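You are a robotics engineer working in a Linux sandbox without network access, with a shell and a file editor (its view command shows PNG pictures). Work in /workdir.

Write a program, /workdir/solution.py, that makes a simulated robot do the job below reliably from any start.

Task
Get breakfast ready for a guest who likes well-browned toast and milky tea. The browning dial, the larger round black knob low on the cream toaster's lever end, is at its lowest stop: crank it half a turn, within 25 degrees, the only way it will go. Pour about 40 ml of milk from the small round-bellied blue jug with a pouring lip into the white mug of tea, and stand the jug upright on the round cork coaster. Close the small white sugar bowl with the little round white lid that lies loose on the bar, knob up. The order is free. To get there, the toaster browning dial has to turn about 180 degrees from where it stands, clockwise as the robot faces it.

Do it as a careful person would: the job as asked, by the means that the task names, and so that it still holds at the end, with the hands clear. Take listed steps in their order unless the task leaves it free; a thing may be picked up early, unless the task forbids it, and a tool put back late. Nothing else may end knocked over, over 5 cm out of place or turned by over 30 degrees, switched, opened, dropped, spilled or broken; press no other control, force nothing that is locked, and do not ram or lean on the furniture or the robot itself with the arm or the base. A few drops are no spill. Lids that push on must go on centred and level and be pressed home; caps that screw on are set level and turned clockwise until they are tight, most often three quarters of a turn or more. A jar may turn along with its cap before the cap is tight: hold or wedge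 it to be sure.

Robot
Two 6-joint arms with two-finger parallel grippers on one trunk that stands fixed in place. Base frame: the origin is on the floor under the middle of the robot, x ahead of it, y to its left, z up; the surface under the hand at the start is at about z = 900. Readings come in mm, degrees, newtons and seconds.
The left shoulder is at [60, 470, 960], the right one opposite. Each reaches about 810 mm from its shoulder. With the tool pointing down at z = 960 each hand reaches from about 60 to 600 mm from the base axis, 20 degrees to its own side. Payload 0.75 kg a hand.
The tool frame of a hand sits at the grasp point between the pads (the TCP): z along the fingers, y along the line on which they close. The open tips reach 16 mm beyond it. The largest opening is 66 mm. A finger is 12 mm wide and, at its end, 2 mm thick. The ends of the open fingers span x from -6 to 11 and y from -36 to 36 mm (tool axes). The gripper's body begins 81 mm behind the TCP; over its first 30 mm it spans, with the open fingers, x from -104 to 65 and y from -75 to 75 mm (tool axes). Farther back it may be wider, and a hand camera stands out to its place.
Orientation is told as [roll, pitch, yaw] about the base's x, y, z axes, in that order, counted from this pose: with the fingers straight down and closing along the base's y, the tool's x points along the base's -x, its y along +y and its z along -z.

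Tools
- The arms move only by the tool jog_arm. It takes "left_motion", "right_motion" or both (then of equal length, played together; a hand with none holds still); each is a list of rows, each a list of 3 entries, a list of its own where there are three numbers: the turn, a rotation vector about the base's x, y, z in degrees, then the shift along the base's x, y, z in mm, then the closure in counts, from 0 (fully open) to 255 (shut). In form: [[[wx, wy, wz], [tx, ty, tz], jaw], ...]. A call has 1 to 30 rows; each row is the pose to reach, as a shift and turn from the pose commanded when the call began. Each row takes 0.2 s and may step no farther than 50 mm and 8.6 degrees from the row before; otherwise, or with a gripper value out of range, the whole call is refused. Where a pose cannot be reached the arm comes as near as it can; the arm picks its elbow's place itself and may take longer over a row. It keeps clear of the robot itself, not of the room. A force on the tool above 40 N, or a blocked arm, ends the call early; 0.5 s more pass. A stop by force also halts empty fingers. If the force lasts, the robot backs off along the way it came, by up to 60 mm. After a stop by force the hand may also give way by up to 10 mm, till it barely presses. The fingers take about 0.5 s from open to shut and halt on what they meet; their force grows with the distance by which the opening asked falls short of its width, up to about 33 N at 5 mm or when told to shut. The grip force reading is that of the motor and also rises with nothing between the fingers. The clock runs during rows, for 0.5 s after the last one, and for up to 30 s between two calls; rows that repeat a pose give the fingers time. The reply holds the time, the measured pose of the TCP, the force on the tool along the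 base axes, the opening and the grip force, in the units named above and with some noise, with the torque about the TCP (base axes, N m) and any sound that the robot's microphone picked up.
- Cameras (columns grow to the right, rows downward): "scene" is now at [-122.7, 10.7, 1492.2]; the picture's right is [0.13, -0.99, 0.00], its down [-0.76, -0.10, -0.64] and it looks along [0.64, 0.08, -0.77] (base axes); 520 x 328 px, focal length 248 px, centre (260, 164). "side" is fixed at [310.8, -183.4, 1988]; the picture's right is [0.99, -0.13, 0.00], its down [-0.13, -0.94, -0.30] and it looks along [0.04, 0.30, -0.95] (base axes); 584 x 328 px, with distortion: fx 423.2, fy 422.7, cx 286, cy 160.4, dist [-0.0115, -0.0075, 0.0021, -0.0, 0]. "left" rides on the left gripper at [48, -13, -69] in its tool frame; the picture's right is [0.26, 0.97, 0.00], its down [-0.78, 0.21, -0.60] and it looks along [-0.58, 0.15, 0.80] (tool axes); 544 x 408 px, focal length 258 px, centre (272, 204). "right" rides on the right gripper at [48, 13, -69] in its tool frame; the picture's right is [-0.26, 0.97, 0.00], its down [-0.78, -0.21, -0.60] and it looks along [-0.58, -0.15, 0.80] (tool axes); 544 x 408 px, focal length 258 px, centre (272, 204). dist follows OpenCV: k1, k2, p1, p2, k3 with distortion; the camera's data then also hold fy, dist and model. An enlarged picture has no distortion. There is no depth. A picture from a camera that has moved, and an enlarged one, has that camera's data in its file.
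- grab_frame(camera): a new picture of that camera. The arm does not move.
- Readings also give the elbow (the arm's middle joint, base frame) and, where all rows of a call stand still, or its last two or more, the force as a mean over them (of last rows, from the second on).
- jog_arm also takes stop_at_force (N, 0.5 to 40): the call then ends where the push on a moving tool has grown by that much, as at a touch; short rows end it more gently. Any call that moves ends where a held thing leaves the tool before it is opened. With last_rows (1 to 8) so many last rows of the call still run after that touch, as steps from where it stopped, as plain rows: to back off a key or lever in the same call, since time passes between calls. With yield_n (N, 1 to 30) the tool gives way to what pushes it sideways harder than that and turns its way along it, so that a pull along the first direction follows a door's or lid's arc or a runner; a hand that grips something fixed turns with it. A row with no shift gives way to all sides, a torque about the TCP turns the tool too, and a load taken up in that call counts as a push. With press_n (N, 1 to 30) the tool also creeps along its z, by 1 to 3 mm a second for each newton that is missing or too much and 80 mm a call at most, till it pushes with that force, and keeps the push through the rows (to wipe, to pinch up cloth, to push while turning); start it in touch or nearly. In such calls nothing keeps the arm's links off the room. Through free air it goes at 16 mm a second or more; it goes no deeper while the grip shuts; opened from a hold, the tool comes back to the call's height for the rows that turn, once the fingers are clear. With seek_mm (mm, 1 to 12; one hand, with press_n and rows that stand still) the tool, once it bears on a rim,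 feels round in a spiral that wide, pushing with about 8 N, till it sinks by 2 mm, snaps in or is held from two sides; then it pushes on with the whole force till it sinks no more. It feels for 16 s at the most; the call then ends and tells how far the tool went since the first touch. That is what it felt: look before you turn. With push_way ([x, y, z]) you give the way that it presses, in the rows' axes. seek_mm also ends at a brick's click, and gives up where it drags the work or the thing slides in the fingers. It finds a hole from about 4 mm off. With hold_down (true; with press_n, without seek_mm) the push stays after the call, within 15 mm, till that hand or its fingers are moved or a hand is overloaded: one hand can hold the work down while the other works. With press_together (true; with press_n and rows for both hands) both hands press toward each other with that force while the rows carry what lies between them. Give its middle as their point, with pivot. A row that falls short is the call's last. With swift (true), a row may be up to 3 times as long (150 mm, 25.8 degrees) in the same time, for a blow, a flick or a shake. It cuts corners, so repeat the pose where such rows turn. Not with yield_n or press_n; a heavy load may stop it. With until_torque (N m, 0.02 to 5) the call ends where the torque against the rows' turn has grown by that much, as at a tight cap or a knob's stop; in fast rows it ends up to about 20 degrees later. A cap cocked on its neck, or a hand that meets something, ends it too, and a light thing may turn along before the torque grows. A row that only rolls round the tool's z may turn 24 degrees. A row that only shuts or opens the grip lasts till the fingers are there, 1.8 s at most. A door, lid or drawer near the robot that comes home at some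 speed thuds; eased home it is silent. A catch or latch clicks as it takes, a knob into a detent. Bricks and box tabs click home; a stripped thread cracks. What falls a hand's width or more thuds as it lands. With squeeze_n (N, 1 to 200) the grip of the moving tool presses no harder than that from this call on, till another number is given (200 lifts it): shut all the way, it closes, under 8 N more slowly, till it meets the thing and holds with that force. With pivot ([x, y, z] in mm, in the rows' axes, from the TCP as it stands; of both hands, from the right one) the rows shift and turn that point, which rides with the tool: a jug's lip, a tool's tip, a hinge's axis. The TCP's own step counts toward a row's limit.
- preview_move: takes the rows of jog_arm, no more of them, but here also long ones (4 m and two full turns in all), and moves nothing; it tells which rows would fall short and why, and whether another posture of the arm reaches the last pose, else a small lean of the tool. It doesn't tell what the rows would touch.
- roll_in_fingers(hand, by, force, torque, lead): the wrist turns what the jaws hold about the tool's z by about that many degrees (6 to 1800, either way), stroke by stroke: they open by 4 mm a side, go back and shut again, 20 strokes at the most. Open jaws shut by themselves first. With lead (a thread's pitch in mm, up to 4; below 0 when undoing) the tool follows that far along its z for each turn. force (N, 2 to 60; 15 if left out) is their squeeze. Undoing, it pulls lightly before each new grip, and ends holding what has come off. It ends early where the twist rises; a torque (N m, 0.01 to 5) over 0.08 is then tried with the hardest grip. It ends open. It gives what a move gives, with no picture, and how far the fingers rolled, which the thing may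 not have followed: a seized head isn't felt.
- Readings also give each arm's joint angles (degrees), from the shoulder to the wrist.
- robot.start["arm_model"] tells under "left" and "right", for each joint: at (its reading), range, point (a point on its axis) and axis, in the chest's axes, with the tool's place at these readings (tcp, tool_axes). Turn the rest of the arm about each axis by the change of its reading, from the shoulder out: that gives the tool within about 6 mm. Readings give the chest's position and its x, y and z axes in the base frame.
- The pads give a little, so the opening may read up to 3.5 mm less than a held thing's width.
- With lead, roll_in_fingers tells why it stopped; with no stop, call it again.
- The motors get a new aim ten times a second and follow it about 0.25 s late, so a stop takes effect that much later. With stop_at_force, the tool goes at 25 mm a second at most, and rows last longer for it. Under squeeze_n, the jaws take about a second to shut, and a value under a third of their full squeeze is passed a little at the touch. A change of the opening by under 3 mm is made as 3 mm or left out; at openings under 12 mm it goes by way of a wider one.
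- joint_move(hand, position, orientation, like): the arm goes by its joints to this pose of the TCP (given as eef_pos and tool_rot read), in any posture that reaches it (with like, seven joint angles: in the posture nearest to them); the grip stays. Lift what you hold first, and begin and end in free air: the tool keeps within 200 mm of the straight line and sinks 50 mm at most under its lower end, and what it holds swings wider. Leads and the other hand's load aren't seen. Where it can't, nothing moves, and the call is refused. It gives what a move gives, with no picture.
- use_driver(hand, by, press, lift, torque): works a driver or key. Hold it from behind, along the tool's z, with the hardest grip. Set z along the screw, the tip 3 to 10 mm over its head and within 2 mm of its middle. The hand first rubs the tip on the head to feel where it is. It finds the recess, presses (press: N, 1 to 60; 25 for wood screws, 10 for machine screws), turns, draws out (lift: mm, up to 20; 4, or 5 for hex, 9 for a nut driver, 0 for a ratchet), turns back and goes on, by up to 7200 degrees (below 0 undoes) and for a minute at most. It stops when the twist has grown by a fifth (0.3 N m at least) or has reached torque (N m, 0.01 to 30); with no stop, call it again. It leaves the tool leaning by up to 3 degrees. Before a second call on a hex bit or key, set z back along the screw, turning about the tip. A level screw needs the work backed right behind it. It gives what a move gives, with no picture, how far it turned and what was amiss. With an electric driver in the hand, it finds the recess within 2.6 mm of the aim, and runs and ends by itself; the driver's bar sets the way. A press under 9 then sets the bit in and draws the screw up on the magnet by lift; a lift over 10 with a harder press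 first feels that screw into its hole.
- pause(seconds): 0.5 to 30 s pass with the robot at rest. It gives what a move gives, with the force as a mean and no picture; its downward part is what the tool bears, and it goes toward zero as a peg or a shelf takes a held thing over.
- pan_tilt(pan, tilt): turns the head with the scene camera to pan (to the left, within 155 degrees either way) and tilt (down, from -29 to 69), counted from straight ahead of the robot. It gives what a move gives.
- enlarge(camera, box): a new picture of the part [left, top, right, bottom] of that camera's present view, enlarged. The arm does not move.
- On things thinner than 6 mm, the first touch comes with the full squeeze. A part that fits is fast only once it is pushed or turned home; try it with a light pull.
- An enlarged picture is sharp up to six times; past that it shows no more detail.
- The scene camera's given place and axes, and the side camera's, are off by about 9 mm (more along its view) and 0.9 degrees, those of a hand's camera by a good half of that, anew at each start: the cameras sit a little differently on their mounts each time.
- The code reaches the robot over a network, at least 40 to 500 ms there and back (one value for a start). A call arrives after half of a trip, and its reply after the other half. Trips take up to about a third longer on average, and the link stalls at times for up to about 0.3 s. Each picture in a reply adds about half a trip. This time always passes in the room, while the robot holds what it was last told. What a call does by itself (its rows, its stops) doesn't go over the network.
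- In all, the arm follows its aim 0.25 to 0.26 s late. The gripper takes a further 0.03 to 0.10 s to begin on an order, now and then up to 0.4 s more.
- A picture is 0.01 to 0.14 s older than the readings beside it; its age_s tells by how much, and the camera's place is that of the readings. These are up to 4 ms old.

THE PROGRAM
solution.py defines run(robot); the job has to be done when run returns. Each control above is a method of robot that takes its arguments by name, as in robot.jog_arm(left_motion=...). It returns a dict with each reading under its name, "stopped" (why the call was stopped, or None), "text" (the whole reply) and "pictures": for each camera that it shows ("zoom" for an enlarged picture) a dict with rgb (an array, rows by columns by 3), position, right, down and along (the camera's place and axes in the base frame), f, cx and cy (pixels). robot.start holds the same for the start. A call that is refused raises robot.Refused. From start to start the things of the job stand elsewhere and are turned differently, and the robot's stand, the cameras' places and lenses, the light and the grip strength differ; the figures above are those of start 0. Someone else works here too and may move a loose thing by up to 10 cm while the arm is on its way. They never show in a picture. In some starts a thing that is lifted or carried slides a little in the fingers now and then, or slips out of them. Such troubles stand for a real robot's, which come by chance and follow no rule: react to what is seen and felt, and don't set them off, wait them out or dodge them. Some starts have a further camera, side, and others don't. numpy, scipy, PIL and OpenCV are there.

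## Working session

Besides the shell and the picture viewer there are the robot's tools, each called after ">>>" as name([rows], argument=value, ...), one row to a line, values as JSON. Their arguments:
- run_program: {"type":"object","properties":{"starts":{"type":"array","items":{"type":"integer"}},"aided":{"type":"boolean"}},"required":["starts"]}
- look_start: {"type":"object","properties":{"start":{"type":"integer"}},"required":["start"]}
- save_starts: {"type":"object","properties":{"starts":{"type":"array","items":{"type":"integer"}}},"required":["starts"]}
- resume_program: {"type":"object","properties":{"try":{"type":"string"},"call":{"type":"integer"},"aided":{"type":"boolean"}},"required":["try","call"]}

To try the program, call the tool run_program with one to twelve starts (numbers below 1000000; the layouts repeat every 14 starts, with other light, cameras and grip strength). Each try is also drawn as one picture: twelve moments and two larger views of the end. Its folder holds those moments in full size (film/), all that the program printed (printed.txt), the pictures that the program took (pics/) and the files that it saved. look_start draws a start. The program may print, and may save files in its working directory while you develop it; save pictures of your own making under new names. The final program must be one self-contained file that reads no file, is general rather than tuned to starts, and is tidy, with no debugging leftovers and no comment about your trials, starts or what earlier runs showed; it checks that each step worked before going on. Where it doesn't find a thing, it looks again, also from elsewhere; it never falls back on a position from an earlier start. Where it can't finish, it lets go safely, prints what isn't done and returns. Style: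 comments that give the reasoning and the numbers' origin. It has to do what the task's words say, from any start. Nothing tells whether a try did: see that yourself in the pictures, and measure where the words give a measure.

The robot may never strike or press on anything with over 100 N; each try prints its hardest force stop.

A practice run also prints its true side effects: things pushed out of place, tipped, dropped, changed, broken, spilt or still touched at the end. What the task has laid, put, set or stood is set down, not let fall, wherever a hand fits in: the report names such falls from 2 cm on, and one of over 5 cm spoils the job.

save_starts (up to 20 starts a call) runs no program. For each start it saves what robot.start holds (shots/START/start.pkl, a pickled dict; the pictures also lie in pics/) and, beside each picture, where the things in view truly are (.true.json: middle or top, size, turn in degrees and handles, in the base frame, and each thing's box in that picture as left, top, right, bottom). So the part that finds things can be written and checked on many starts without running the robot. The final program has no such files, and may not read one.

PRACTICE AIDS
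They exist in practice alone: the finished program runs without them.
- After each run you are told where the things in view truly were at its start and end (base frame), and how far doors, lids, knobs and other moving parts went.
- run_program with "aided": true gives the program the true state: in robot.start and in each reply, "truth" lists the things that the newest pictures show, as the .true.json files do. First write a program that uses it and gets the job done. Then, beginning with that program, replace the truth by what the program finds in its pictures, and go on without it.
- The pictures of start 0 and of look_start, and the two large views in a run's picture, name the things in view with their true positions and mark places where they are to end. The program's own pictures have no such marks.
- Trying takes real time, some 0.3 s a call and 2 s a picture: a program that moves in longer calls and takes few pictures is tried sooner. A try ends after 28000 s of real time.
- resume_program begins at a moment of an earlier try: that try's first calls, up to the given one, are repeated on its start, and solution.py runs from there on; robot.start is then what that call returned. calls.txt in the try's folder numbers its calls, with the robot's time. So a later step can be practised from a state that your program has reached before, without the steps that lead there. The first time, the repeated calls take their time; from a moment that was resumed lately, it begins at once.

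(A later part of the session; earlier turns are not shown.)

```bash
cd /workdir; cat src/c_fit.py src/d_arm.py
```

```text
# ------------------------------------------------ fitting shapes to pictures

def camera_pose(data):
    pose = shift(*data["position"])
    pose[:3, :3] = np.transpose([data["right"], data["down"], data["along"]])
    return pose


class Picture:
    """A picture, its camera's pose, and a mask of what is not to be looked at."""

    def __init__(self, data, pose):
        self.rgb, self.pose = np.asarray(data["rgb"]), pose
        self.f, self.centre = data["f"], np.array([data["cx"], data["cy"]])
        self.size = np.array(self.rgb.shape[1::-1])
        # Differences of logarithms don't depend on brightness or colour cast.
        red, green, blue = cv2.split(np.log(cv2.GaussianBlur(np.float32(self.rgb), (0, 0), 0.8) + 20))
        self.tones = np.dstack([(red + green + blue) / 3, 1.5 * (blue - red), 1.5 * (green - (red + blue) / 2)])
        self.hidden = np.ones(self.rgb.shape[:2], np.uint8)
        self.hidden[3:-3, 3:-3] = 0
        self.gradients = {}

    @property
    def eye(self):
        return origin(self.pose)

    def project(self, points):
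        local = apply(inv(self.pose), points)
        depth = np.maximum(local[..., 2], 1)
        return self.centre + self.f * local[..., :2] / depth[..., None], depth

    def hide(self, pose, parts):
        for part in parts:
            pixels, depth = self.project(apply(pose, part))
            if np.any(depth > 3):
                hull = cv2.convexHull(np.int32(np.clip(pixels[depth > 3], -2e4, 2e4)))
                cv2.fillConvexPoly(self.hidden, hull, 1)
                cv2.polylines(self.hidden, [hull], True, 1, 6)
        self.gradients = {}

    def shows(self, pixels):
        u, v = np.moveaxis(np.clip(pixels, 0, self.size - 1).astype(int), -1, 0)
        return self.hidden[v, u] == 0

    def sample(self, pixels):
        return cv2.remap(self.tones, np.float32(pixels - 0.5), None, cv2.INTER_LINEAR,
                         borderMode=cv2.BORDER_REPLICATE)

    def outline(self, shape, pose, gap=2.0):
        """The shape's edges: points, normals in the picture, and which are outer."""
        points, normals, outer = shape.edges(apply(inv(pose), self.eye), gap)
        return apply(pose, points), unit(rotate(inv(self.pose) @ pose, normals)[:, :2]), outer

    def slopes(self, coarse):
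        """The tones' gradients along the columns and rows, at 1/coarse the size."""
        if coarse not in self.gradients:
            tones = self.tones
            if coarse > 1:
                tones = cv2.resize(cv2.GaussianBlur(tones, (0, 0), 0.7 * coarse), None, fx=1 / coarse, fy=1 / coarse,
                                   interpolation=cv2.INTER_AREA)
            slopes = np.dstack(np.gradient(tones, axis=(1, 0)))
            slopes[cv2.resize(self.hidden, tones.shape[1::-1], interpolation=cv2.INTER_NEAREST) > 0] = 0
            slopes[[0, -1]] = slopes[:, [0, -1]] = 0
            self.gradients[coarse] = slopes
        return self.gradients[coarse]


def tint_bonus(change, tint):
    """1 for an edge whose inner side has the thing's tint, down to 0.1 for the reverse."""
    return 0.55 + 0.45 * np.clip(2 * unit(change) @ tint, -1, 1)


def rate(picture, shape, pose, offsets, step):
    """For each offset, the share of the shape's edges that have a match within about `step`."""
    points, normals, outer = picture.outline(shape, pose, max(3.0, step))
    local = apply(inv(picture.pose), points)
    coarse = max(1, round(0.7 * step * picture.f / max(np.median(local[:, 2]), 20)))
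    slopes = picture.slopes(coarse)
    offsets, score = rotate(inv(picture.pose), offsets), 0
    for point, (nu, nv), is_outer in zip(local, normals, outer):
        moved = point + offsets
        pixels = (picture.centre + picture.f * moved[:, :2] / np.maximum(moved[:, 2:], 1)) / coarse
        u, v = np.clip(pixels, 0, np.array(slopes.shape[1::-1]) - 1).astype(int).T
        du, dv = np.split(slopes[v, u], 2, axis=1)
        across, along = -(nu * du + nv * dv), nu * dv - nv * du
        power = np.sum(across ** 2, 1)
        match = power / (power + 4 * np.sum(along ** 2, 1) + 0.03 ** 2)  # 0.03: well over the grain
        score = score + (match * tint_bonus(across, shape.tint) if is_outer else match)
    return score / len(points)


def nearest_edges(picture, pixels, normals, outer, tint, reach):
    """Pixels to the best edge along each normal, and how clear that edge is (0 to 1)."""
    step = max(0.5, reach / 16)
    offsets = around_zero(reach + step, step)
    lines = pixels[:, None] + offsets[:, None] * normals[:, None]
    aside = 1.5 * normals[:, None, ::-1] * [-1, 1]
    tones = sum(picture.sample(lines + k * aside) for k in (-1, 0, 1)) / 3
    change, offsets = (tones[:, :-2] - tones[:, 2:]) / (2 * step), offsets[1:-1]
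    strength = norm(change, axis=-1) * np.where(outer[:, None], tint_bonus(change, tint), 1)
    before, here, after = strength[:, :-2], strength[:, 1:-1], strength[:, 2:]
    offsets, peak = offsets[1:-1], (here >= before) & (here > after)
    best = np.argmax(peak * np.sqrt(here) * np.exp(-0.8 * (offsets / reach) ** 2), 1)
    before, here, after, peak = (a[np.arange(len(best)), best] for a in (before, here, after, peak))
    fine = np.clip(0.5 * (before - after) / np.minimum(before - 2 * here + after, -1e-9), -0.5, 0.5)
    return offsets[best] + step * fine, peak * np.clip((here - 0.008) / 0.03, 0, 1)


def evidence(picture, shape, pose):
    """Edges that have a match count for the pose, those in view without one against it."""
    points, normals, outer = picture.outline(shape, pose)
    pixels, depth = picture.project(points)
    scale = picture.f / np.median(depth)
    miss, clear = nearest_edges(picture, pixels, normals, outer, shape.tint, max(2, 2.5 * scale))
    return np.sum((np.sqrt(clear) * np.exp(-(miss / scale / 1.3) ** 2) - 0.4) * picture.shows(pixels))


class Fit:
    """A shape's pose in a picture, pulled from `start` onto the nearest edges.

    prior, cov: the pose that was expected and its uncertainty. `quality` is the
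    share of the edges in view that match within 0.6 mm, `seen` the share in view.
    """

    def __init__(self, picture, shape, start, prior, cov, reaches=(5, 4, 3, 2, 1.5, 1, 1)):
        self.pose, self.cov, self.quality, self.seen = start, cov, 0.0, 0.0
        weight = inv(cov)
        for reach in reaches:
            points, normals, outer = picture.outline(shape, self.pose)
            pixels, depth = picture.project(points)
            shown = picture.shows(pixels)
            if shown.sum() < 12:
                self.quality = 0.0
                break
            points, normals, outer, pixels, depth = (a[shown] for a in (points, normals, outer, pixels, depth))
            # How many pixels each edge point moves along its normal per mm of the thing.
            slant = np.sum(normals * (pixels - picture.centre), 1)
            gain = rotate(picture.pose, np.c_[picture.f * normals, -slant]) / depth[:, None]
            scale = norm(gain, axis=1)
            miss, clear = nearest_edges(picture, pixels, normals, outer, shape.tint, max(2, reach * np.median(scale)))
            miss, gain = miss / scale, gain / scale[:, None]
            slope = np.c_[gain, np.radians(np.cross(points - origin(self.pose), gain))]
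            pull, step = weight @ step_between(self.pose, prior), np.zeros(6)
            for width in reach / np.array([2, 3, 4, 4]):
                # Stray edges count for little; neighbours share their errors, hence the 4.
                trust = clear / (1 + ((miss - slope @ step) / width) ** 2) ** 2 / max(width, 0.5) ** 2 / 4
                self.cov = inv((slope.T * trust) @ slope + weight)
                step = self.cov @ ((slope.T * trust) @ miss + pull)
            self.pose, self.seen = nudge(self.pose, step), shown.mean()
            self.quality = np.mean(clear * (abs(miss - slope @ step) < 0.6))
        self.step = step_between(prior, self.pose)
        self.surprise = np.sqrt(self.step @ weight @ self.step)  # in standard deviations

    def merit(self):
        return self.quality * np.sqrt(self.seen) - 0.004 * self.surprise ** 2


def peaks(places, scores, count, apart):
    """Indices of the best scores whose places lie at least `apart` from each other."""
    scores, best = scores.copy(), []
    for _ in range(count):
        best.append(int(scores.argmax()))
        scores[norm(places - places[best[-1]], axis=1) < apart] = -np.inf
    return best


def locate(picture, shape, prior, cov):
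    """The best fit within three standard deviations of the prior pose."""
    middle = apply(prior, shape.middle)
    to_middle = lever(middle - origin(prior))
    place_cov = (to_middle @ cov @ to_middle.T)[:3, :3]
    ray = unit(middle - picture.eye)
    side = unit(np.cross(ray, picture.pose[:3, 1]))
    axes = np.array([side, np.cross(ray, side), ray])
    reach = np.minimum(3 * np.sqrt(np.diag(axes @ place_cov @ axes.T)), 60)
    starts = [prior]
    if reach.max() > 5:
        in_depth = max(3, 0.025 * norm(middle - picture.eye))  # changes the apparent size by 2.5 %
        offsets = grid(*map(around_zero, reach, (2, 2, in_depth))) @ axes
        scores = rate(picture, shape, prior, offsets, 2)
        # Give each offset the turn that most likely comes with it.
        likely = cov @ to_middle[:3].T @ inv(place_cov)
        starts += [nudge(prior, likely @ offsets[i]) for i in peaks(offsets, scores, 3, 6)]
    return max((Fit(picture, shape, start, prior, cov) for start in starts), key=Fit.merit)


# -------------------------------------------------------------------- arms
# Lengths, the upper arm's bend and the ranges (less a few degrees) are those of
# robot.start["arm_model"], with the left arm's readings mirrored onto the right.

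UPPER_ARM, FOREARM, HAND, BEND = 305.9, 300.0, 199.7, 11.23
LOWEST, HIGHEST = np.array([[-175, -104, 2, -175, -105, -175], [175, 70, 178, 175, 126, 175.0]])
STRETCH = UPPER_ARM + FOREARM - 6  # farther out the elbow is too straight to steer by
# The straighter the elbow, the more force the joints' friction reads as. With the jug held it is
# 28 N where the wrist is EASY_REACH from the shoulder, and the 40 N that stop a move at FULL_REACH.
EASY_REACH, FULL_REACH = 545, 582
DOWN = ry(180)  # the pose from which roll, pitch and yaw are counted
OPEN, AJAR, SHUT = 0, 100, 255  # jaw counts; ajar is 40 mm

# Spheres (x, y, z, radius) in the tool frame that cover the open hand: fingers,
# slide rail, the camera, the bracket opposite it, and the motors up to the wrist.
HAND_SPHERES = np.array(
    [(x, side * y, z, r) for side in (1, -1) for x, y, z, r in [
        (4, 34, 12, 5), (2, 38, -2, 9), (0, 43, -20, 16), (3, 48, -46, 26), (-6, 50, -72, 20),
        (-6, 70, -95, 18), (-6, 35, -97, 22), (54, 14, -79, 15)]]
    + [(25, 0, -100, 25), (-45, 0, -112, 25), (-82, 0, -105, 30), (0, 0, -125, 38), (0, 0, -165, 36),
       (0, 0, -200, 38)], float)


def stride(steps):
    """The size of steps, where a degree counts as 6 mm: about the ratio of a row's two limits."""
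    return np.maximum(norm(steps[:, :3], axis=1), 6 * norm(steps[:, 3:], axis=1))


class Arm:
    """One arm: its kinematics, its true pose as far as known, and its moves.

    The true pose is the read one plus an error that a Kalman filter learns from
    pictures. Its state: six joint offsets, a shift against the head camera's
    map, and a step that holds only near the posture of the last look.
    """

    LOCAL = np.array([3, 3, 3, 0.8, 0.8, 0.8])  # what joint offsets leave unexplained

    def __init__(self, robot, side):
        self.robot, self.side = robot, side
        self.outward = 1 if side == "left" else -1
        self.signs = np.array([-1, 1, 1, -1, 1, -1]) if side == "left" else np.ones(6)
        self.shoulder = shift(60, 470 * self.outward, 960)
        self.read(robot.start)
        self.aim, self.jaw, self.stopped = self.q, OPEN, None
        self.held, self.grip = None, None  # the thing in the fingers and its pose in the tool frame
        self.mount = inv(self.reading) @ camera_pose(robot.start["pictures"][side])  # the camera's given place
        self.camera = self.mount
        # Sized to the "some millimetres and 2 to 6 degrees" that the readings are off.
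        self.state, self.last_look = np.zeros(15), self.q
        self.cov = spread(1.3, 1.3, 1.6, 2.6, 2.2, 2.6, 16, 12, 2, *self.LOCAL)

    # Kinematics

    def frames(self, q):
        """Each joint's frame, and last the tool's."""
        q = np.moveaxis(q, -1, 0)
        waist = self.shoulder @ rz(q[0])
        elbow = waist @ ry(q[1] + BEND) @ shift(0, 0, UPPER_ARM) @ ry(q[2] - BEND)
        forearm = elbow @ shift(0, 0, FOREARM) @ rz(q[3])
        wrist = forearm @ ry(q[4])
        return waist, waist, elbow, forearm, wrist, wrist, wrist @ rz(q[5]) @ shift(0, 0, HAND)

    def forward(self, q):
        return self.frames(q)[-1]

    def wrist(self, pose):
        """The wrist's centre as seen from the shoulder."""
        return apply(pose, [0, 0, -HAND]) - origin(self.shoulder)

    def inverse(self, pose, bent):
        """Joint angles with the wrist bent down (1) or up (-1); out of reach, the nearest."""
        wrist = self.wrist(pose)
        span = np.clip(norm(wrist, axis=-1), 50, STRETCH)
        slope = np.degrees(np.arctan2(norm(wrist[..., :2], axis=-1), wrist[..., 2]))
        above, below = (np.degrees(np.arccos((a * a + span ** 2 - b * b) / (2 * a * span)))
                        for a, b in ((UPPER_ARM, FOREARM), (FOREARM, UPPER_ARM)))
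        rest = ry(-slope - below) @ rz(-bearing(wrist)) @ pose
        return np.stack([bearing(wrist), slope - above - BEND, above + below + BEND, bearing(bent * rest[..., :2, 2]),
                         bent * lean(rest), bearing(bent * rest[..., 2, :2] * [-1, 1])], -1)

    def effect(self, q):
        """How the filter's state moves the tool at these joint angles."""
        *joints, tool = self.frames(q)
        columns = []
        for frame, axis in zip(joints, (2, 1, 1, 2, 1, 2)):
            axis = frame[..., :3, axis]
            columns.append(np.concatenate([np.radians(np.cross(axis, origin(tool) - origin(frame))), axis], -1))
        same = np.broadcast_to(np.eye(6), q.shape[:-1] + (6, 6))
        return np.concatenate([np.stack(columns, -1), same[..., :3], same * self.nearness(q)[..., None, None]], -1)

    def nearness(self, q):
        apart = step_between(self.forward(self.last_look), self.forward(q)) / np.repeat([200, 50], 3)
        return np.exp(-np.sum(apart ** 2, -1))

    def true(self, q):
        return nudge(self.forward(q), self.effect(q) @ self.state)

    def solve(self, pose, bent=None):
        """The joint readings at which the tool truly has that pose."""
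        bent = bent or self.bent
        q = self.inverse(pose, bent)
        for _ in range(2):
            q = self.inverse(nudge(pose, -self.effect(q) @ self.state), bent)
        return q

    def slack(self, q):
        """Room to the nearest limit: degrees to a joint's end or a straight wrist, or 2.5 mm of reach each."""
        reach = FULL_REACH - norm(self.wrist(self.forward(q)), axis=-1)
        return np.min([np.minimum(q - LOWEST, HIGHEST - q).min(-1), abs(q[..., 4]) - 8, reach / 2.5], 0)

    def raised(self, pose, rise):
        """The pose lifted by that much; far out it is also drawn in, so that rising never strains the reach."""
        wrist, rise = self.wrist(pose) - self.state[6:9], max(rise, 0)
        span = max(EASY_REACH, norm(wrist) - 0.3 * rise)
        most = np.sqrt(max(span ** 2 - (wrist[2] + rise) ** 2, 1))
        return shift(*(wrist[:2] * min(0, most / norm(wrist[:2]) - 1)), rise) @ pose

    def sweep(self, start, end, count=40):
        """Poses from start to end on an arc about the shoulder; an upright load stays upright."""
        ends, rests = [], []
        for pose in (start, end):
            wrist, azimuth = self.wrist(pose), bearing(pose[:3, 2])
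            ends.append([bearing(wrist), norm(wrist[:2]), wrist[2], wrap(azimuth - bearing(wrist))])
            rests.append(rz(-azimuth) @ shift(*-origin(pose)) @ pose)
        swing, out, up, aside = np.linspace(*ends, count).T
        return self.shoulder @ rz(swing) @ shift(out, 0, up) @ rz(aside) @ straight(*rests, count) @ shift(0, 0, HAND)

    def spheres(self, q, grip=None, load=()):
        """Centres and radii of spheres that cover hand, forearm and a load."""
        pose, elbow = self.true(q), origin(self.frames(q)[2])[..., None, :]
        hand = apply(pose, HAND_SPHERES[:, :3])
        centres = [hand, elbow + (hand[..., -1:, :] - elbow) * np.linspace(0, 0.85, 6)[:, None]]
        radii = [HAND_SPHERES[:, 3], np.full(6, 38)]
        if len(load):
            centres.append(apply(pose @ grip, load[:, :3]))
            radii.append(load[:, 3])
        return np.concatenate(centres, -2), np.concatenate(radii)

    # Readings and pictures

    def read(self, reply):
        self.reading = shift(*reply[self.side + "_eef_pos"])
        self.reading[:3, :3] = Rotation.from_euler("xyz", reply[self.side + "_tool_rot"], degrees=True).as_matrix()
        self.reading = self.reading @ DOWN
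        self.bent = 1 if reply[self.side + "_joint angles"][5] >= 0 else -1
        self.q = self.inverse(self.reading, self.bent)  # finer than the joint readings, which are rounded
        self.width = reply[self.side + "_width"]

    @property
    def pose(self):
        return self.true(self.q)

    def calibrate(self):
        """Finds the camera's place on the hand from where the open fingers show."""
        picture = Picture(self.robot.grab_frame(camera=self.side)["pictures"][self.side], self.camera)
        fingers, cov = finger_edges(self.width), spread(5, 5, 5, 0.35, 0.35, 0.35)
        offsets = grid(*[around_zero(reach, 1.3) for reach in (16, 12, 16)])
        start = shift(*offsets[rate(picture, fingers, np.eye(4), offsets, 1.3).argmax()])
        fit = Fit(picture, fingers, start, np.eye(4), cov, reaches=(2, 1.5, 1, 1, 0.7, 0.7))
        if fit.quality > 0.5:
            self.camera = inv(fit.pose) @ self.camera
        return fit.quality > 0.5

    def picture(self):
        return self.placed(self.robot.grab_frame(camera=self.side)["pictures"][self.side])

    def placed(self, data):
        self.reading = camera_pose(data) @ inv(self.mount)  # the arm may have crept since its last reply
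        self.q = self.inverse(self.reading, self.bent)
        self.refresh()
        picture = Picture(data, self.pose @ self.camera)
        picture.hide(self.pose, finger_parts(self.width))
        return picture

    def refresh(self):
        """Before a look: the local error has faded as the arm left the place where it was measured."""
        keep = np.r_[np.ones(9), np.full(6, self.nearness(self.q))]
        self.state, self.last_look = keep * self.state, self.q
        self.cov = keep[:, None] * self.cov * keep + np.diag((1 - keep ** 2) * np.r_[np.zeros(9), self.LOCAL ** 2])

    def learn(self, fit, effect, cov):
        """Kalman update from a fit whose prior had covariance cov and depends so on the state."""
        gain = self.cov @ effect.T @ inv(cov)
        self.state = self.state + gain @ fit.step
        self.cov = self.cov - gain @ (cov - fit.cov) @ gain.T

    # Moves

    def call(self, command, aim, **arguments):
        try:
            reply = getattr(self.robot, command)(**arguments)
        except self.robot.Refused as refusal:
            raise Trouble(f"a move of the {self.side} arm was refused: {refusal}") from refusal
        self.read(reply)
        self.stopped = reply["stopped"]
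        self.aim = self.q if self.stopped else aim
        if self.stopped:
            raise Trouble(f"the {self.side} arm was stopped: {self.stopped}")

    def jump(self, q):
        """Goes by the joints, for long ways with an empty hand."""
        pose = self.forward(q)
        angles = Rotation.from_matrix((pose @ DOWN)[:3, :3]).as_euler("xyz", degrees=True)
        self.call("joint_move", q, hand=self.side, position=origin(pose).tolist(), orientation=angles.tolist(),
                  like=np.insert(q * self.signs, 2, 0).tolist())

    def send(self, aims):
        """One row for each aim, or more where a row's limits of 50 mm and 8.6 degrees ask for it."""
        ends = np.vstack([self.aim, aims])
        steps = step_between(self.forward(ends[:-1]), self.forward(ends[1:]))
        aims = np.vstack([np.linspace(start, end, int(size / 42) + 2)[1:]
                          for start, end, size in zip(ends, ends[1:], stride(steps))])
        for first in range(0, len(aims), 30):
            batch = aims[first:first + 30]
            steps = step_between(self.forward(self.aim), self.forward(batch))
            rows = [[step[3:].tolist(), step[:3].tolist(), int(self.jaw)] for step in steps]
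            self.call("jog_arm", batch[-1], **{self.side + "_motion": rows})

    def trailing(self, q):
        """The least and most by which friction leaves each joint's reading beyond its aim.

        Measured in slow moves to and fro; the shoulder trails the more, the
        farther out it has to lift the hand and the heavier the load is.
        """
        out = norm((apply(self.forward(q), [0, 0, -120]) - origin(self.shoulder))[:2])
        sag = 0.003 * out * (self.held.mass if self.held else 0)
        return (np.array([-0.2, -0.3 + 0.001 * out + sag, -0.15, -0.25, -0.15, -0.2]),
                np.array([0.2, -0.45 + 0.0063 * out + sag, 0.8, 0.25, 0.4, 0.2]))

    def follow(self, path, pace=15.0):
        """Leads the readings along a path of joint angles at about `pace` mm a row.

        Far out, friction alone can stop the arm in free air. There, and only
        there, it goes on more slowly after a stop.
        """
        path = np.atleast_2d(path)
        for tries_left in (2, 1, 0):
            try:
                return self.lead(path, pace)
            except Trouble:
                far_out = norm(self.wrist(self.reading)) > EASY_REACH + 15
                if not (tries_left and far_out and "force" in (self.stopped or "")):
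                    raise
                path, pace = path[min(norm(path - self.q, axis=1).argmin() + 1, len(path) - 1):], pace / 2

    def lead(self, path, pace):
        if self.stopped:  # rows count from the aim, which is unknown after a stop: set a new one
            self.jump(self.q - np.mean(self.trailing(self.q), 0))
        path = np.vstack([self.q, path])
        poses = self.forward(path)
        length = np.cumsum(np.r_[0, stride(step_between(poses[:-1], poses[1:])) + 1e-6])
        count = int(length[-1] / pace) + (3 if length[-1] > pace else 1)
        speed = np.minimum(np.minimum(np.arange(count), np.arange(count)[::-1]) + 1, 3)  # eases in and out
        places = np.cumsum(speed) / speed.sum() * length[-1]
        path = np.transpose([np.interp(places, length, joint) for joint in path.T])
        lag, last, aims = self.q - self.aim, self.q, []
        least, most = self.trailing(self.q)
        under, over = np.minimum(lag - least, 0), np.maximum(lag - most, 0)  # a load adds its own share
        for q in path:
            # A joint that turns back has to be led across its whole band of friction.
            least, most = self.trailing(q)
            lag = np.clip(lag - 6 * (q - last), least + under, most + over)
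            aims.append(np.clip(q - lag, LOWEST, HIGHEST))
            last = q
        self.send(aims)

    def glide(self, pose, pace=15.0):
        """Moves the tool in a straight line."""
        self.follow(self.solve(straight(self.pose, pose, 12)[1:]), pace)

    def settle(self, pose, point=(0, 0, 0), within=1.0):
        """Brings a point that rides on the tool to where it belongs at that pose.

        The big joints stick and slip by 2 to 3 mm at the hand, so the rest is
        made up with the wrist alone, for under a degree of lean.
        """
        for _ in range(5):
            wrist = apply(self.pose, [0, 0, -HAND])
            have, want = apply(self.pose, point) - wrist, apply(pose, point) - wrist
            spin = np.degrees(np.cross(unit(have), unit(want)))
            if norm(self.wrist(self.pose) - self.wrist(pose)) > 3.5 * within:
                self.follow(self.solve(pose))
            elif np.radians(norm(spin)) * norm(have) > within:
                turned = nudge(self.reading @ shift(0, 0, -HAND), np.r_[0, 0, 0, spin]) @ shift(0, 0, HAND)
                self.follow(self.inverse(turned, self.bent))
            else:
                break

    def touch_down(self, pose):
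        """Lowers the load to that tool pose, and on until something holds the tool up.

        The arm gives about 1 mm per newton, so this presses only lightly.
        """
        for depth in (5, 10, 15, 20):
            self.glide(shift(0, 0, -depth) @ pose, 4)
            if self.pose[2, 3] > pose[2, 3] - depth + 3:
                break
        self.send([self.q - np.clip(self.q - self.aim, *self.trailing(self.q))])  # stops pressing

    def set_jaw(self, jaw):
        self.jaw = jaw
        self.send([self.aim] * 3)

    def back_off(self):
        """Back and up at 38 degrees, which clears handles, rims and the toaster's lever."""
        x, y, z = -70 * pointing(bearing(self.pose[:3, 2]), 38)[:3, 2]
        self.glide(self.raised(shift(x, y, 0) @ self.pose, z), 10)
```

```bash
cd /workdir; cat src/e_things.py src/f_bar.py
```

```text
# --------------------------------------------------- things and finding them

class Thing:
    """One thing of the job, and where it was last seen.

    blueness: the range of its second tone. Blue glaze gives 0.7 to 1.5, white
    china and the toaster about 0, cork -0.7; the colour cast adds up to 0.3.
    blocks: upright rounded boxes that cover it, as centre x, y, half sizes x, y,
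    corner radius and height. spheres: cover it while it is carried. mass: about, in kg.
    """

    def __init__(self, name, shape, blueness, blocks, spheres=(), mass=0, plain=None):
        self.name, self.shape, self.blueness, self.mass = name, shape, blueness, mass
        self.blocks, self.spheres = np.array(blocks, float), np.array(spheres, float)
        self.plain = plain or shape  # without handle and lip, to find it however it is turned
        self.pose, self.seen = None, False
        self.doubt = np.array([3, 3, 0.5, 0.3, 0.3, 2 if plain else 0.7])  # of its pose on the map

    def has_colour(self, picture, pose):
        points, _, _ = picture.outline(self.plain, pose)
        pixels, _ = picture.project(points)
        body = cv2.fillConvexPoly(np.zeros_like(picture.hidden), cv2.convexHull(np.int32(pixels)), 1) > picture.hidden
        return body.any() and self.blueness[0] < np.median(picture.tones[body, 1]) < self.blueness[1]

    def identify(self, picture, pose, cov):
        """The fit near that pose, with the heading found afresh; None if it isn't this thing."""
        fit = locate(picture, self.plain, pose, cov)
        if self.plain is not self.shape and fit.quality > 0.3:
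            angles = np.arange(0, 360, 2.5)
            scores = np.array([evidence(picture, self.shape, fit.pose @ rz(a)) for a in angles])
            cov = cov + spread(0, 0, 0, 0, 0, 8)
            fits = [Fit(picture, self.shape, fit.pose @ rz(a), pose @ rz(a), cov, (3, 2, 1.5, 1, 1))
                    for a in angles[peaks(angles[:, None], scores, 4, 15)]]
            fit = max(fits, key=lambda f: evidence(picture, self.shape, f.pose))
        return fit if fit.quality > 0.55 and fit.seen > 0.35 and self.has_colour(picture, fit.pose) else None

    def candidates(self, picture, height, count=3):
        """The likeliest places in a wide picture, over all of the bar that the arms reach."""
        places, scores = [], []
        offsets = grid(around_zero(72, 4), around_zero(72, 4), [0])
        # The outline hardly changes within a cell of 144 mm.
        for x, y in grid(np.arange(280, 720, 144), around_zero(580, 144)):
            cell = shift(x, y, height)
            places.append(origin(cell) + offsets)
            scores.append(rate(picture, self.plain, cell, offsets, 3))
        places, scores = np.vstack(places), np.concatenate(scores)
        poses = [shift(*places[i]) for i in peaks(places, scores, 2 * count, 35) if scores[i] > 0.1]
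        return [pose for pose in poses if self.has_colour(picture, pose)][:count]


def job_things():
    white, ring = (-0.5, 0.5), [(x, y) for x in (-18, 18) for y in (-18, 18)]
    return [
        Thing("mug", MUG, white, [(0, 0, 0, 0, 39, 95), (55, 0, 13, 0, 8, 85)], plain=Turned(MUG_PROFILE, WHITE)),
        Thing("jug", JUG, (0.4, 3), [(0, 0, 0, 0, 38, 100), (55, 0, 14, 0, 7, 92)], plain=Turned(JUG_PROFILE, BLUE),
              spheres=[(0, 0, 37, 37), (0, 0, 72, 29), (52, 0, 66, 24), (-30, 0, 92, 9)]
              + [(0.8 * x, 0.8 * y, 10, 10) for x, y in ring], mass=0.3),
        Thing("sugar bowl", BOWL, white, [(0, 0, 0, 0, 45, 65)]),
        # The toaster is 170 wide, 270 long and 190 high; its lever stands out 27 at the top.
        Thing("toaster", PANEL, (-0.6, 0.5), [(135, 30, 105, 55, 30, 195), (-12, 30, 10, 12, 5, 172)]),
        Thing("lid", LID, white, [(0, 0, 0, 0, 39, 18), (0, 0, 0, 0, 10, 36)],
              spheres=[(1.1 * x, 1.1 * y, 11, 11) for x, y in ring], mass=0.05),
        Thing("coaster", COASTER, (-2, -0.15), [(0, 0, 0, 0, 50, 6)])]


class Camera:
    """Wide and close views through one of the robot's cameras."""

    def __init__(self, robot, name, place, lean):
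        """place makes a Picture of a picture's data; lean is the degrees by which its axes may be off."""
        self.robot, self.name, self.place, self.lean = robot, name, place, lean
        self.data = robot.grab_frame(camera=name)["pictures"][name]
        self.whole = place(self.data)

    def doubt(self, pose, aside, turned):
        """Covariance of a thing's pose in these pictures, given how far it may be shifted and turned.

        Along the line of sight, the camera's own error and the blur of the
        edges, which changes a thing's size by up to 2 %, add about 16 mm.
        """
        ray = np.r_[unit(origin(pose) - self.whole.eye), 0, 0, 0]
        return spread(aside, aside, aside / 2, self.lean, self.lean, turned) + 16 ** 2 * np.outer(ray, ray)

    def enlarged(self, centre, zoom):
        half = self.whole.size / zoom / 2
        centre = np.clip(centre, half, self.whole.size - half)
        box = [int(round(v)) for v in (*(centre - half), *(centre + half))]
        return self.robot.enlarge(camera=self.name, box=box)["pictures"]["zoom"]

    def close_up(self, point, radius=80):
        centre, depth = self.whole.project(point)
        zoom = np.clip(self.whole.size[1] * depth / (2 * radius * self.whole.f), 1, 6)  # 6: sharp up to there
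        return self.place(self.enlarged(centre, zoom))

    @cached_property
    def wide(self):
        """The whole view, with the band that shows the bar pieced together from enlargements."""
        if self.whole.eye[2] < COUNTER + 450:  # from this near, the plain view is fine enough
            return self.whole
        zoom = 2.5
        size = np.int32(self.whole.size * zoom)
        data = {**self.data, **{key: self.data[key] * zoom for key in ("f", "cx", "cy")}}
        data["rgb"] = cv2.resize(self.whole.rgb, tuple(size), interpolation=cv2.INTER_CUBIC)
        row = self.whole.project([450, 0, COUNTER + 40])[0][1]
        for share in (0.2, 0.5, 0.8):
            tile = self.enlarged(np.array([share * self.whole.size[0], row]), zoom)
            k = data["f"] / tile["f"]
            warp = np.array([[k, 0, data["cx"] - k * tile["cx"]], [0, k, data["cy"] - k * tile["cy"]]])
            cv2.warpAffine(np.asarray(tile["rgb"]), warp, tuple(size), data["rgb"], cv2.INTER_LINEAR,
                           cv2.BORDER_TRANSPARENT)
        return self.place(data)


# ------------------------------------------------ the bar: map and ways across

def about(pose, point, cov):
    """The covariance of a pose whose errors are known about another point."""
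    matrix = lever(origin(pose) - point)
    return matrix @ cov @ matrix.T


def apart(one, other):
    return norm((origin(one) - origin(other))[..., :2], axis=-1)


def grounded(pose, eye, height):
    """A fit is least sure along the line of sight: slides it along that line to a known height."""
    ray = origin(pose) - eye
    return standing(shift(*(ray * (height - pose[2, 3]) / ray[2])) @ pose, height)


class Bar:
    """Keeps the map of the things, and takes the hands safely from place to place."""

    GAZES = [{"pan": 0, "tilt": 42}, {"pan": 20, "tilt": 38}, {"pan": -20, "tilt": 46}]  # the first shows all of the bar

    def __init__(self, robot):
        self.robot = robot
        self.arms = [Arm(robot, "left"), Arm(robot, "right")]
        self.things = job_things()
        self.mug, self.jug, self.bowl, self.toaster, self.lid, self.coaster = self.things
        self.taken_from, self.taken_at = None, None  # where the held thing stood, and where on it the TCP lay

    def begin(self):
        for arm in self.arms:
            calibrated = arm.calibrate()
            self.park(arm)
            if not calibrated:  # the fingers now have another background
                arm.calibrate()
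        self.robot.pan_tilt(**self.GAZES[0])
        self.update()

    # Looking with the head

    def head_picture(self, data):
        picture = Picture(data, camera_pose(data))
        corners = grid(*[(-0.8, 0.8)] * 3)
        for arm in self.arms:
            centres, radii = arm.spheres(arm.q)
            rest = (6, 7, *range(14, len(radii)))  # the fingers' own shape is finer than their spheres
            picture.hide(np.eye(4), [centres[i] + radii[i] * corners for i in rest])
            picture.hide(arm.pose, finger_parts(arm.width))
            if arm.held:
                arm.held.pose = arm.pose @ arm.grip
        return picture

    def head(self):
        return Camera(self.robot, "scene", self.head_picture, 0.9)

    def screen(self, picture, thing, pose):
        """Masks the things that are held, stand on this one, or between it and the camera."""
        for other in (self.mug, self.jug, self.bowl, self.lid):
            if other is not thing and other.pose is not None:
                nearer = apart(other.pose, picture.pose) < apart(pose, picture.pose) - 30
                on_top = apart(other.pose, pose) < 60 and other.pose[2, 3] > pose[2, 3] + 3
                if nearer or on_top or any(arm.held is other for arm in self.arms):
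                    picture.hide(other.pose, other.shape.parts)
        return picture

    def close_up(self, camera, thing, pose):
        return self.screen(camera.close_up(apply(pose, thing.shape.middle)), thing, pose)

    def inspect(self, camera, thing, pose):
        """The thing's fit in a close-up of that place, or None."""
        return thing.identify(self.close_up(camera, thing, pose), pose, camera.doubt(pose, 7, 1.5))

    def search(self, camera, thing):
        fits = []
        for pose in thing.candidates(camera.wide, COUNTER):
            fits += filter(None, [self.inspect(camera, thing, pose)])
            if fits and fits[-1].quality > 0.75:  # other things' outlines match far less
                break
        return max(fits, key=Fit.merit, default=None)

    def find(self, thing, camera):
        """Looks where the thing was, then all over the bar; tells whether it was seen."""
        fit = thing.pose is not None and self.inspect(camera, thing, standing(thing.pose, thing.pose[2, 3]))
        fit = fit or self.search(camera, thing)
        thing.seen = bool(fit)
        if fit:
            height = COUNTER
            for upper, lower, rise in ((self.jug, self.coaster, COASTER.height), (self.lid, self.bowl, SEAT)):
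                if thing is upper and lower.pose is not None and apart(fit.pose, lower.pose) < 45:
                    height += rise
            thing.pose = grounded(fit.pose, camera.whole.eye, height)
        return thing.seen

    def update(self):
        """Someone may have moved any of the things."""
        camera = self.head()
        for thing in self.things:
            self.find(thing, camera)

    def other_views(self):
        for gaze in self.GAZES[1:]:
            self.robot.pan_tilt(**gaze)
            yield self.head()
        for arm in self.arms:  # from above, nothing hides behind another thing
            self.travel(arm, shift(320, 240 * arm.outward, 1150) @ pointing(-25 * arm.outward, 90))
            yield Camera(self.robot, arm.side, arm.placed, 3)
            self.park(arm)

    def need(self, *things):
        """Looks from elsewhere for those of these things that the last look has missed."""
        if not all(thing.seen for thing in things):
            with suppress(Trouble):
                for camera in self.other_views():
                    if all([thing.seen or self.find(thing, camera) for thing in things]):
                        break
            self.robot.pan_tilt(**self.GAZES[0])
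            for arm in self.arms:
                self.park(arm)
        for thing in things:
            if not thing.seen:
                raise Blocked(f"the {thing.name} is not to be seen")

    # Looking with a hand

    def sight(self, arm, thing, share=0.15):
        """Fits the thing in the hand's picture; corrects the arm's error and the thing's place.

        Returns the picture, placed so that it agrees with the map, or None if
        the thing isn't there or less than that share of it shows.
        """
        picture = self.screen(arm.picture(), thing, thing.pose)
        effect = -lever(origin(thing.pose) - origin(arm.pose)) @ arm.effect(arm.q)
        cov = effect @ arm.cov @ effect.T + spread(*thing.doubt)
        fit = locate(picture, thing.shape, thing.pose, cov)
        if fit.quality < 0.45 or fit.seen < share or fit.surprise > 6:
            return None
        relative = inv(arm.pose) @ fit.pose
        arm.learn(fit, effect, cov)
        # What the arm's error doesn't explain is the thing's own.
        middle = apply(arm.pose @ relative, thing.shape.middle)
        thing.pose = standing(arm.pose @ relative, thing.pose[2, 3])
        thing.pose[:2, 3] += (middle - apply(thing.pose, thing.shape.middle))[:2]
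        picture.pose = thing.pose @ inv(fit.pose) @ picture.pose
        return picture

    def expect(self, arm, thing):
        picture = self.sight(arm, thing)
        if not picture:
            raise Trouble(f"the {thing.name} is not where it was")
        return picture

    def check_grip(self, arm):
        """Measures how the held thing sits in the fingers now."""
        picture, expected = arm.picture(), arm.pose @ arm.grip
        for mm, degrees in ((2, 3), (5, 12)):
            cov = about(expected, origin(arm.pose), spread(mm, mm, mm, degrees, degrees, degrees))
            fit = locate(picture, arm.held.shape, expected, cov)
            if fit.quality > 0.5 and arm.width > 10:
                arm.held.pose, arm.grip = fit.pose, inv(arm.pose) @ fit.pose
                if norm(origin(inv(arm.grip)) - self.taken_at) > 8:  # the fingers reach 13 mm past the jug's middle
                    raise Trouble(f"the {arm.held.name} has slid in the fingers")
                return
        raise Trouble(f"the {arm.held.name} is not in the fingers as it was")

    def watch_load(self, arm, camera):
        """Corrects the arm's error by where the head sees the thing in its fingers."""
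        arm.refresh()
        expected = arm.pose @ arm.grip
        effect = lever(origin(expected) - origin(arm.pose)) @ arm.effect(arm.q)
        cov = effect @ arm.cov @ effect.T + camera.doubt(expected, 1.5, 1)
        fit = locate(self.close_up(camera, arm.held, expected), arm.held.shape, expected, cov)
        if fit.quality > 0.5 and fit.seen > 0.25 and fit.surprise < 5:
            arm.learn(fit, effect, cov)

    def confirm(self, camera, thing):
        """The head's close-up of a thing that a hand may partly hide; None if too little shows."""
        picture = self.close_up(camera, thing, thing.pose)
        fit = locate(picture, thing.shape, thing.pose, camera.doubt(thing.pose, 5, 3))
        if fit.seen < 0.25:
            return None
        if fit.quality < 0.33:  # the arm's shadow alone brings it down to 0.45
            raise Trouble(f"the {thing.name} is not where it was")
        thing.pose = grounded(fit.pose, picture.eye, thing.pose[2, 3])
        picture.pose = thing.pose @ inv(fit.pose) @ picture.pose
        return picture

    # Keeping clear

    def clearance(self, arm, q, grip=None, load=None, ignore=()):
        """The least distance of hand, forearm and load from the things on the bar."""
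        centres, radii = arm.spheres(q, grip, load.spheres if load else ())
        hand = len(HAND_SPHERES)
        least = (centres[..., :hand, 2] - radii[:hand] - COUNTER).min(-1)
        known = [thing for thing in self.things if thing.pose is not None]
        blocks = [(thing.pose, block) for thing in known if thing not in ignore and thing is not load
                  for block in thing.blocks]
        # Behind the job's things stand kettle, teapot and the like: stay out, or 260 mm above.
        back = max([thing.pose[0, 3] for thing in known] + [450]) + 115
        blocks.append((shift(back, 0, COUNTER), (500, 0, 500, 1500, 0, 260)))
        for pose, (x, y, half_x, half_y, corner, height) in blocks:
            local = (centres - origin(pose)) @ pose[:3, :3]
            aside = norm(np.maximum(abs(local[..., :2] - (x, y)) - (half_x, half_y), 0), axis=-1) - corner
            above = local[..., 2] - height
            distance = np.where((aside > 0) & (above > 0), np.hypot(aside, above), np.maximum(aside, above))
            least = np.minimum(least, (distance - radii).min(-1))
        return least

    def travel(self, arm, goal, bent=1):
        """Goes up, across and down to that tool pose, no higher than it takes to keep clear."""
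        start, routes = arm.pose, []
        for height in (0, *range(1025, 1280, 25)):
            first, last = (arm.raised(end, height - end[2, 3]) for end in (start, goal))
            up, down = arm.solve(straight(start, first, 12)), arm.solve(straight(last, goal, 12), bent)
            across = arm.solve(arm.sweep(first, last)) if arm.held else np.linspace(up[-1], down[0], 40)
            path = np.vstack([up, across, down])
            clear = self.clearance(arm, path, arm.grip, arm.held)
            # Only next to its ends may the way be as narrow as they are.
            tool = origin(arm.forward(path))
            wanted = np.minimum.reduce([np.full(len(path), 30)] + [
                clear[end] - 3 + 0.1 * norm(tool - tool[end], axis=1) for end in (0, -1)])
            if abs(np.diff(path, axis=0)).max() < 45:  # no joint has to swing round through its end
                routes.append((min(0, (clear - wanted).min()), -height, up, across, down))
                if routes[-1][0] == 0:
                    break
        shortfall, _, up, across, down = max(routes, key=lambda route: route[:2], default=(-99,) * 5)
        if shortfall < -15:
            raise Trouble(f"there is no clear way for the {arm.side} arm")
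        if arm.held:
            arm.follow(np.vstack([up, across, down]))
        else:
            arm.follow(up, 30)
            arm.jump(down[0])
            arm.follow(down, 25)

    def carry(self, arm, goal):
        """Keeps the load low for as far as the way is free, so that it can't fall far; then travels."""
        if arm.held is self.jug and (arm.pose @ arm.grip)[2, 3] < COUNTER + 40:
            load = goal @ arm.grip
            low = arm.solve(arm.sweep(arm.pose, shift(0, 0, COUNTER + 30 - load[2, 3]) @ goal))
            free = (self.clearance(arm, low, arm.grip, arm.held, [self.coaster]) > 35) & (arm.slack(low) > 0)
            free = np.logical_and.accumulate(free & (abs(np.diff(low, axis=0, prepend=[arm.q])).max(1) < 45))
            if 4 < free.sum() and not (free.all() and load[2, 3] < COUNTER + 50):
                arm.follow(low[free])
        self.travel(arm, goal)

    def park(self, arm):
        """High up and out to the side, where the arm hides nothing from the head."""
        rest = shift(290, 520 * arm.outward, 1215) @ pointing(10 * arm.outward, 70)
        if norm(origin(arm.pose) - origin(rest)) < 60:
            return
        if any(thing.pose is not None for thing in self.things):
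            self.travel(arm, rest)
        else:
            arm.jump(arm.solve(rest, 1))

    # Taking and leaving

    def take(self, arm, thing, tool, way, widths):
        """Grips the thing at the tool pose that `tool()` gives, coming along `way`, and lifts it."""
        def short(distance):
            return shift(*(-distance * unit(way))) @ tool()

        # The first look is from far enough for the arm's whole error.
        self.travel(arm, arm.raised(short(105), 15))
        for distance in (45, 0):
            self.expect(arm, thing)
            arm.glide(short(distance), 12)
            arm.settle(short(distance))
        self.expect(arm, thing)
        arm.settle(tool())
        if norm(origin(arm.pose) - origin(tool())) > 5:
            raise Trouble(f"the hand doesn't get to the {thing.name}")
        arm.set_jaw(SHUT)
        if not widths[0] < arm.width < widths[1]:
            raise Trouble(f"the fingers closed to {arm.width} mm, which doesn't fit the {thing.name}")
        arm.held, arm.grip = thing, inv(arm.pose) @ thing.pose
        self.taken_from, self.taken_at = thing.pose, origin(inv(arm.grip))
        self.check_grip(arm)
        arm.glide(arm.raised(arm.pose, 22), 8)
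        self.check_grip(arm)

    def leave(self, arm, place):
        """Lowers the held thing from just above that pose, and lets go."""
        if (arm.pose @ arm.grip)[2, 3] > place[2, 3] + 8:
            arm.settle(shift(0, 0, 12) @ place @ inv(arm.grip), origin(arm.grip))
        arm.touch_down(place @ inv(arm.grip))
        arm.held.pose, arm.held = place, None
        self.withdraw(arm)

    def withdraw(self, arm):
        if arm.jaw == SHUT:
            arm.set_jaw(AJAR if arm.width < 30 else OPEN)
        if self.clearance(arm, arm.q) < 60:
            arm.back_off()
        if arm.jaw != OPEN:
            arm.set_jaw(OPEN)
        self.park(arm)

    def let_go(self):
        """After trouble: what is still held goes back to where it stood, and the hands go clear."""
        for arm in self.arms:
            for _ in range(3):  # the way back may meet trouble of its own
                with suppress(Trouble):
                    if arm.held and arm.width < 10:
                        arm.held.pose, arm.held = standing(arm.pose @ arm.grip, COUNTER), None
                    if arm.held:
                        with suppress(Trouble):
                            self.check_grip(arm)
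                        if norm(origin(arm.pose @ arm.grip) - origin(self.taken_from)) > 35:
                            self.carry(arm, shift(0, 0, 25) @ self.taken_from @ inv(arm.grip))
                        self.leave(arm, self.taken_from)
                    else:
                        self.withdraw(arm)
                    break
```

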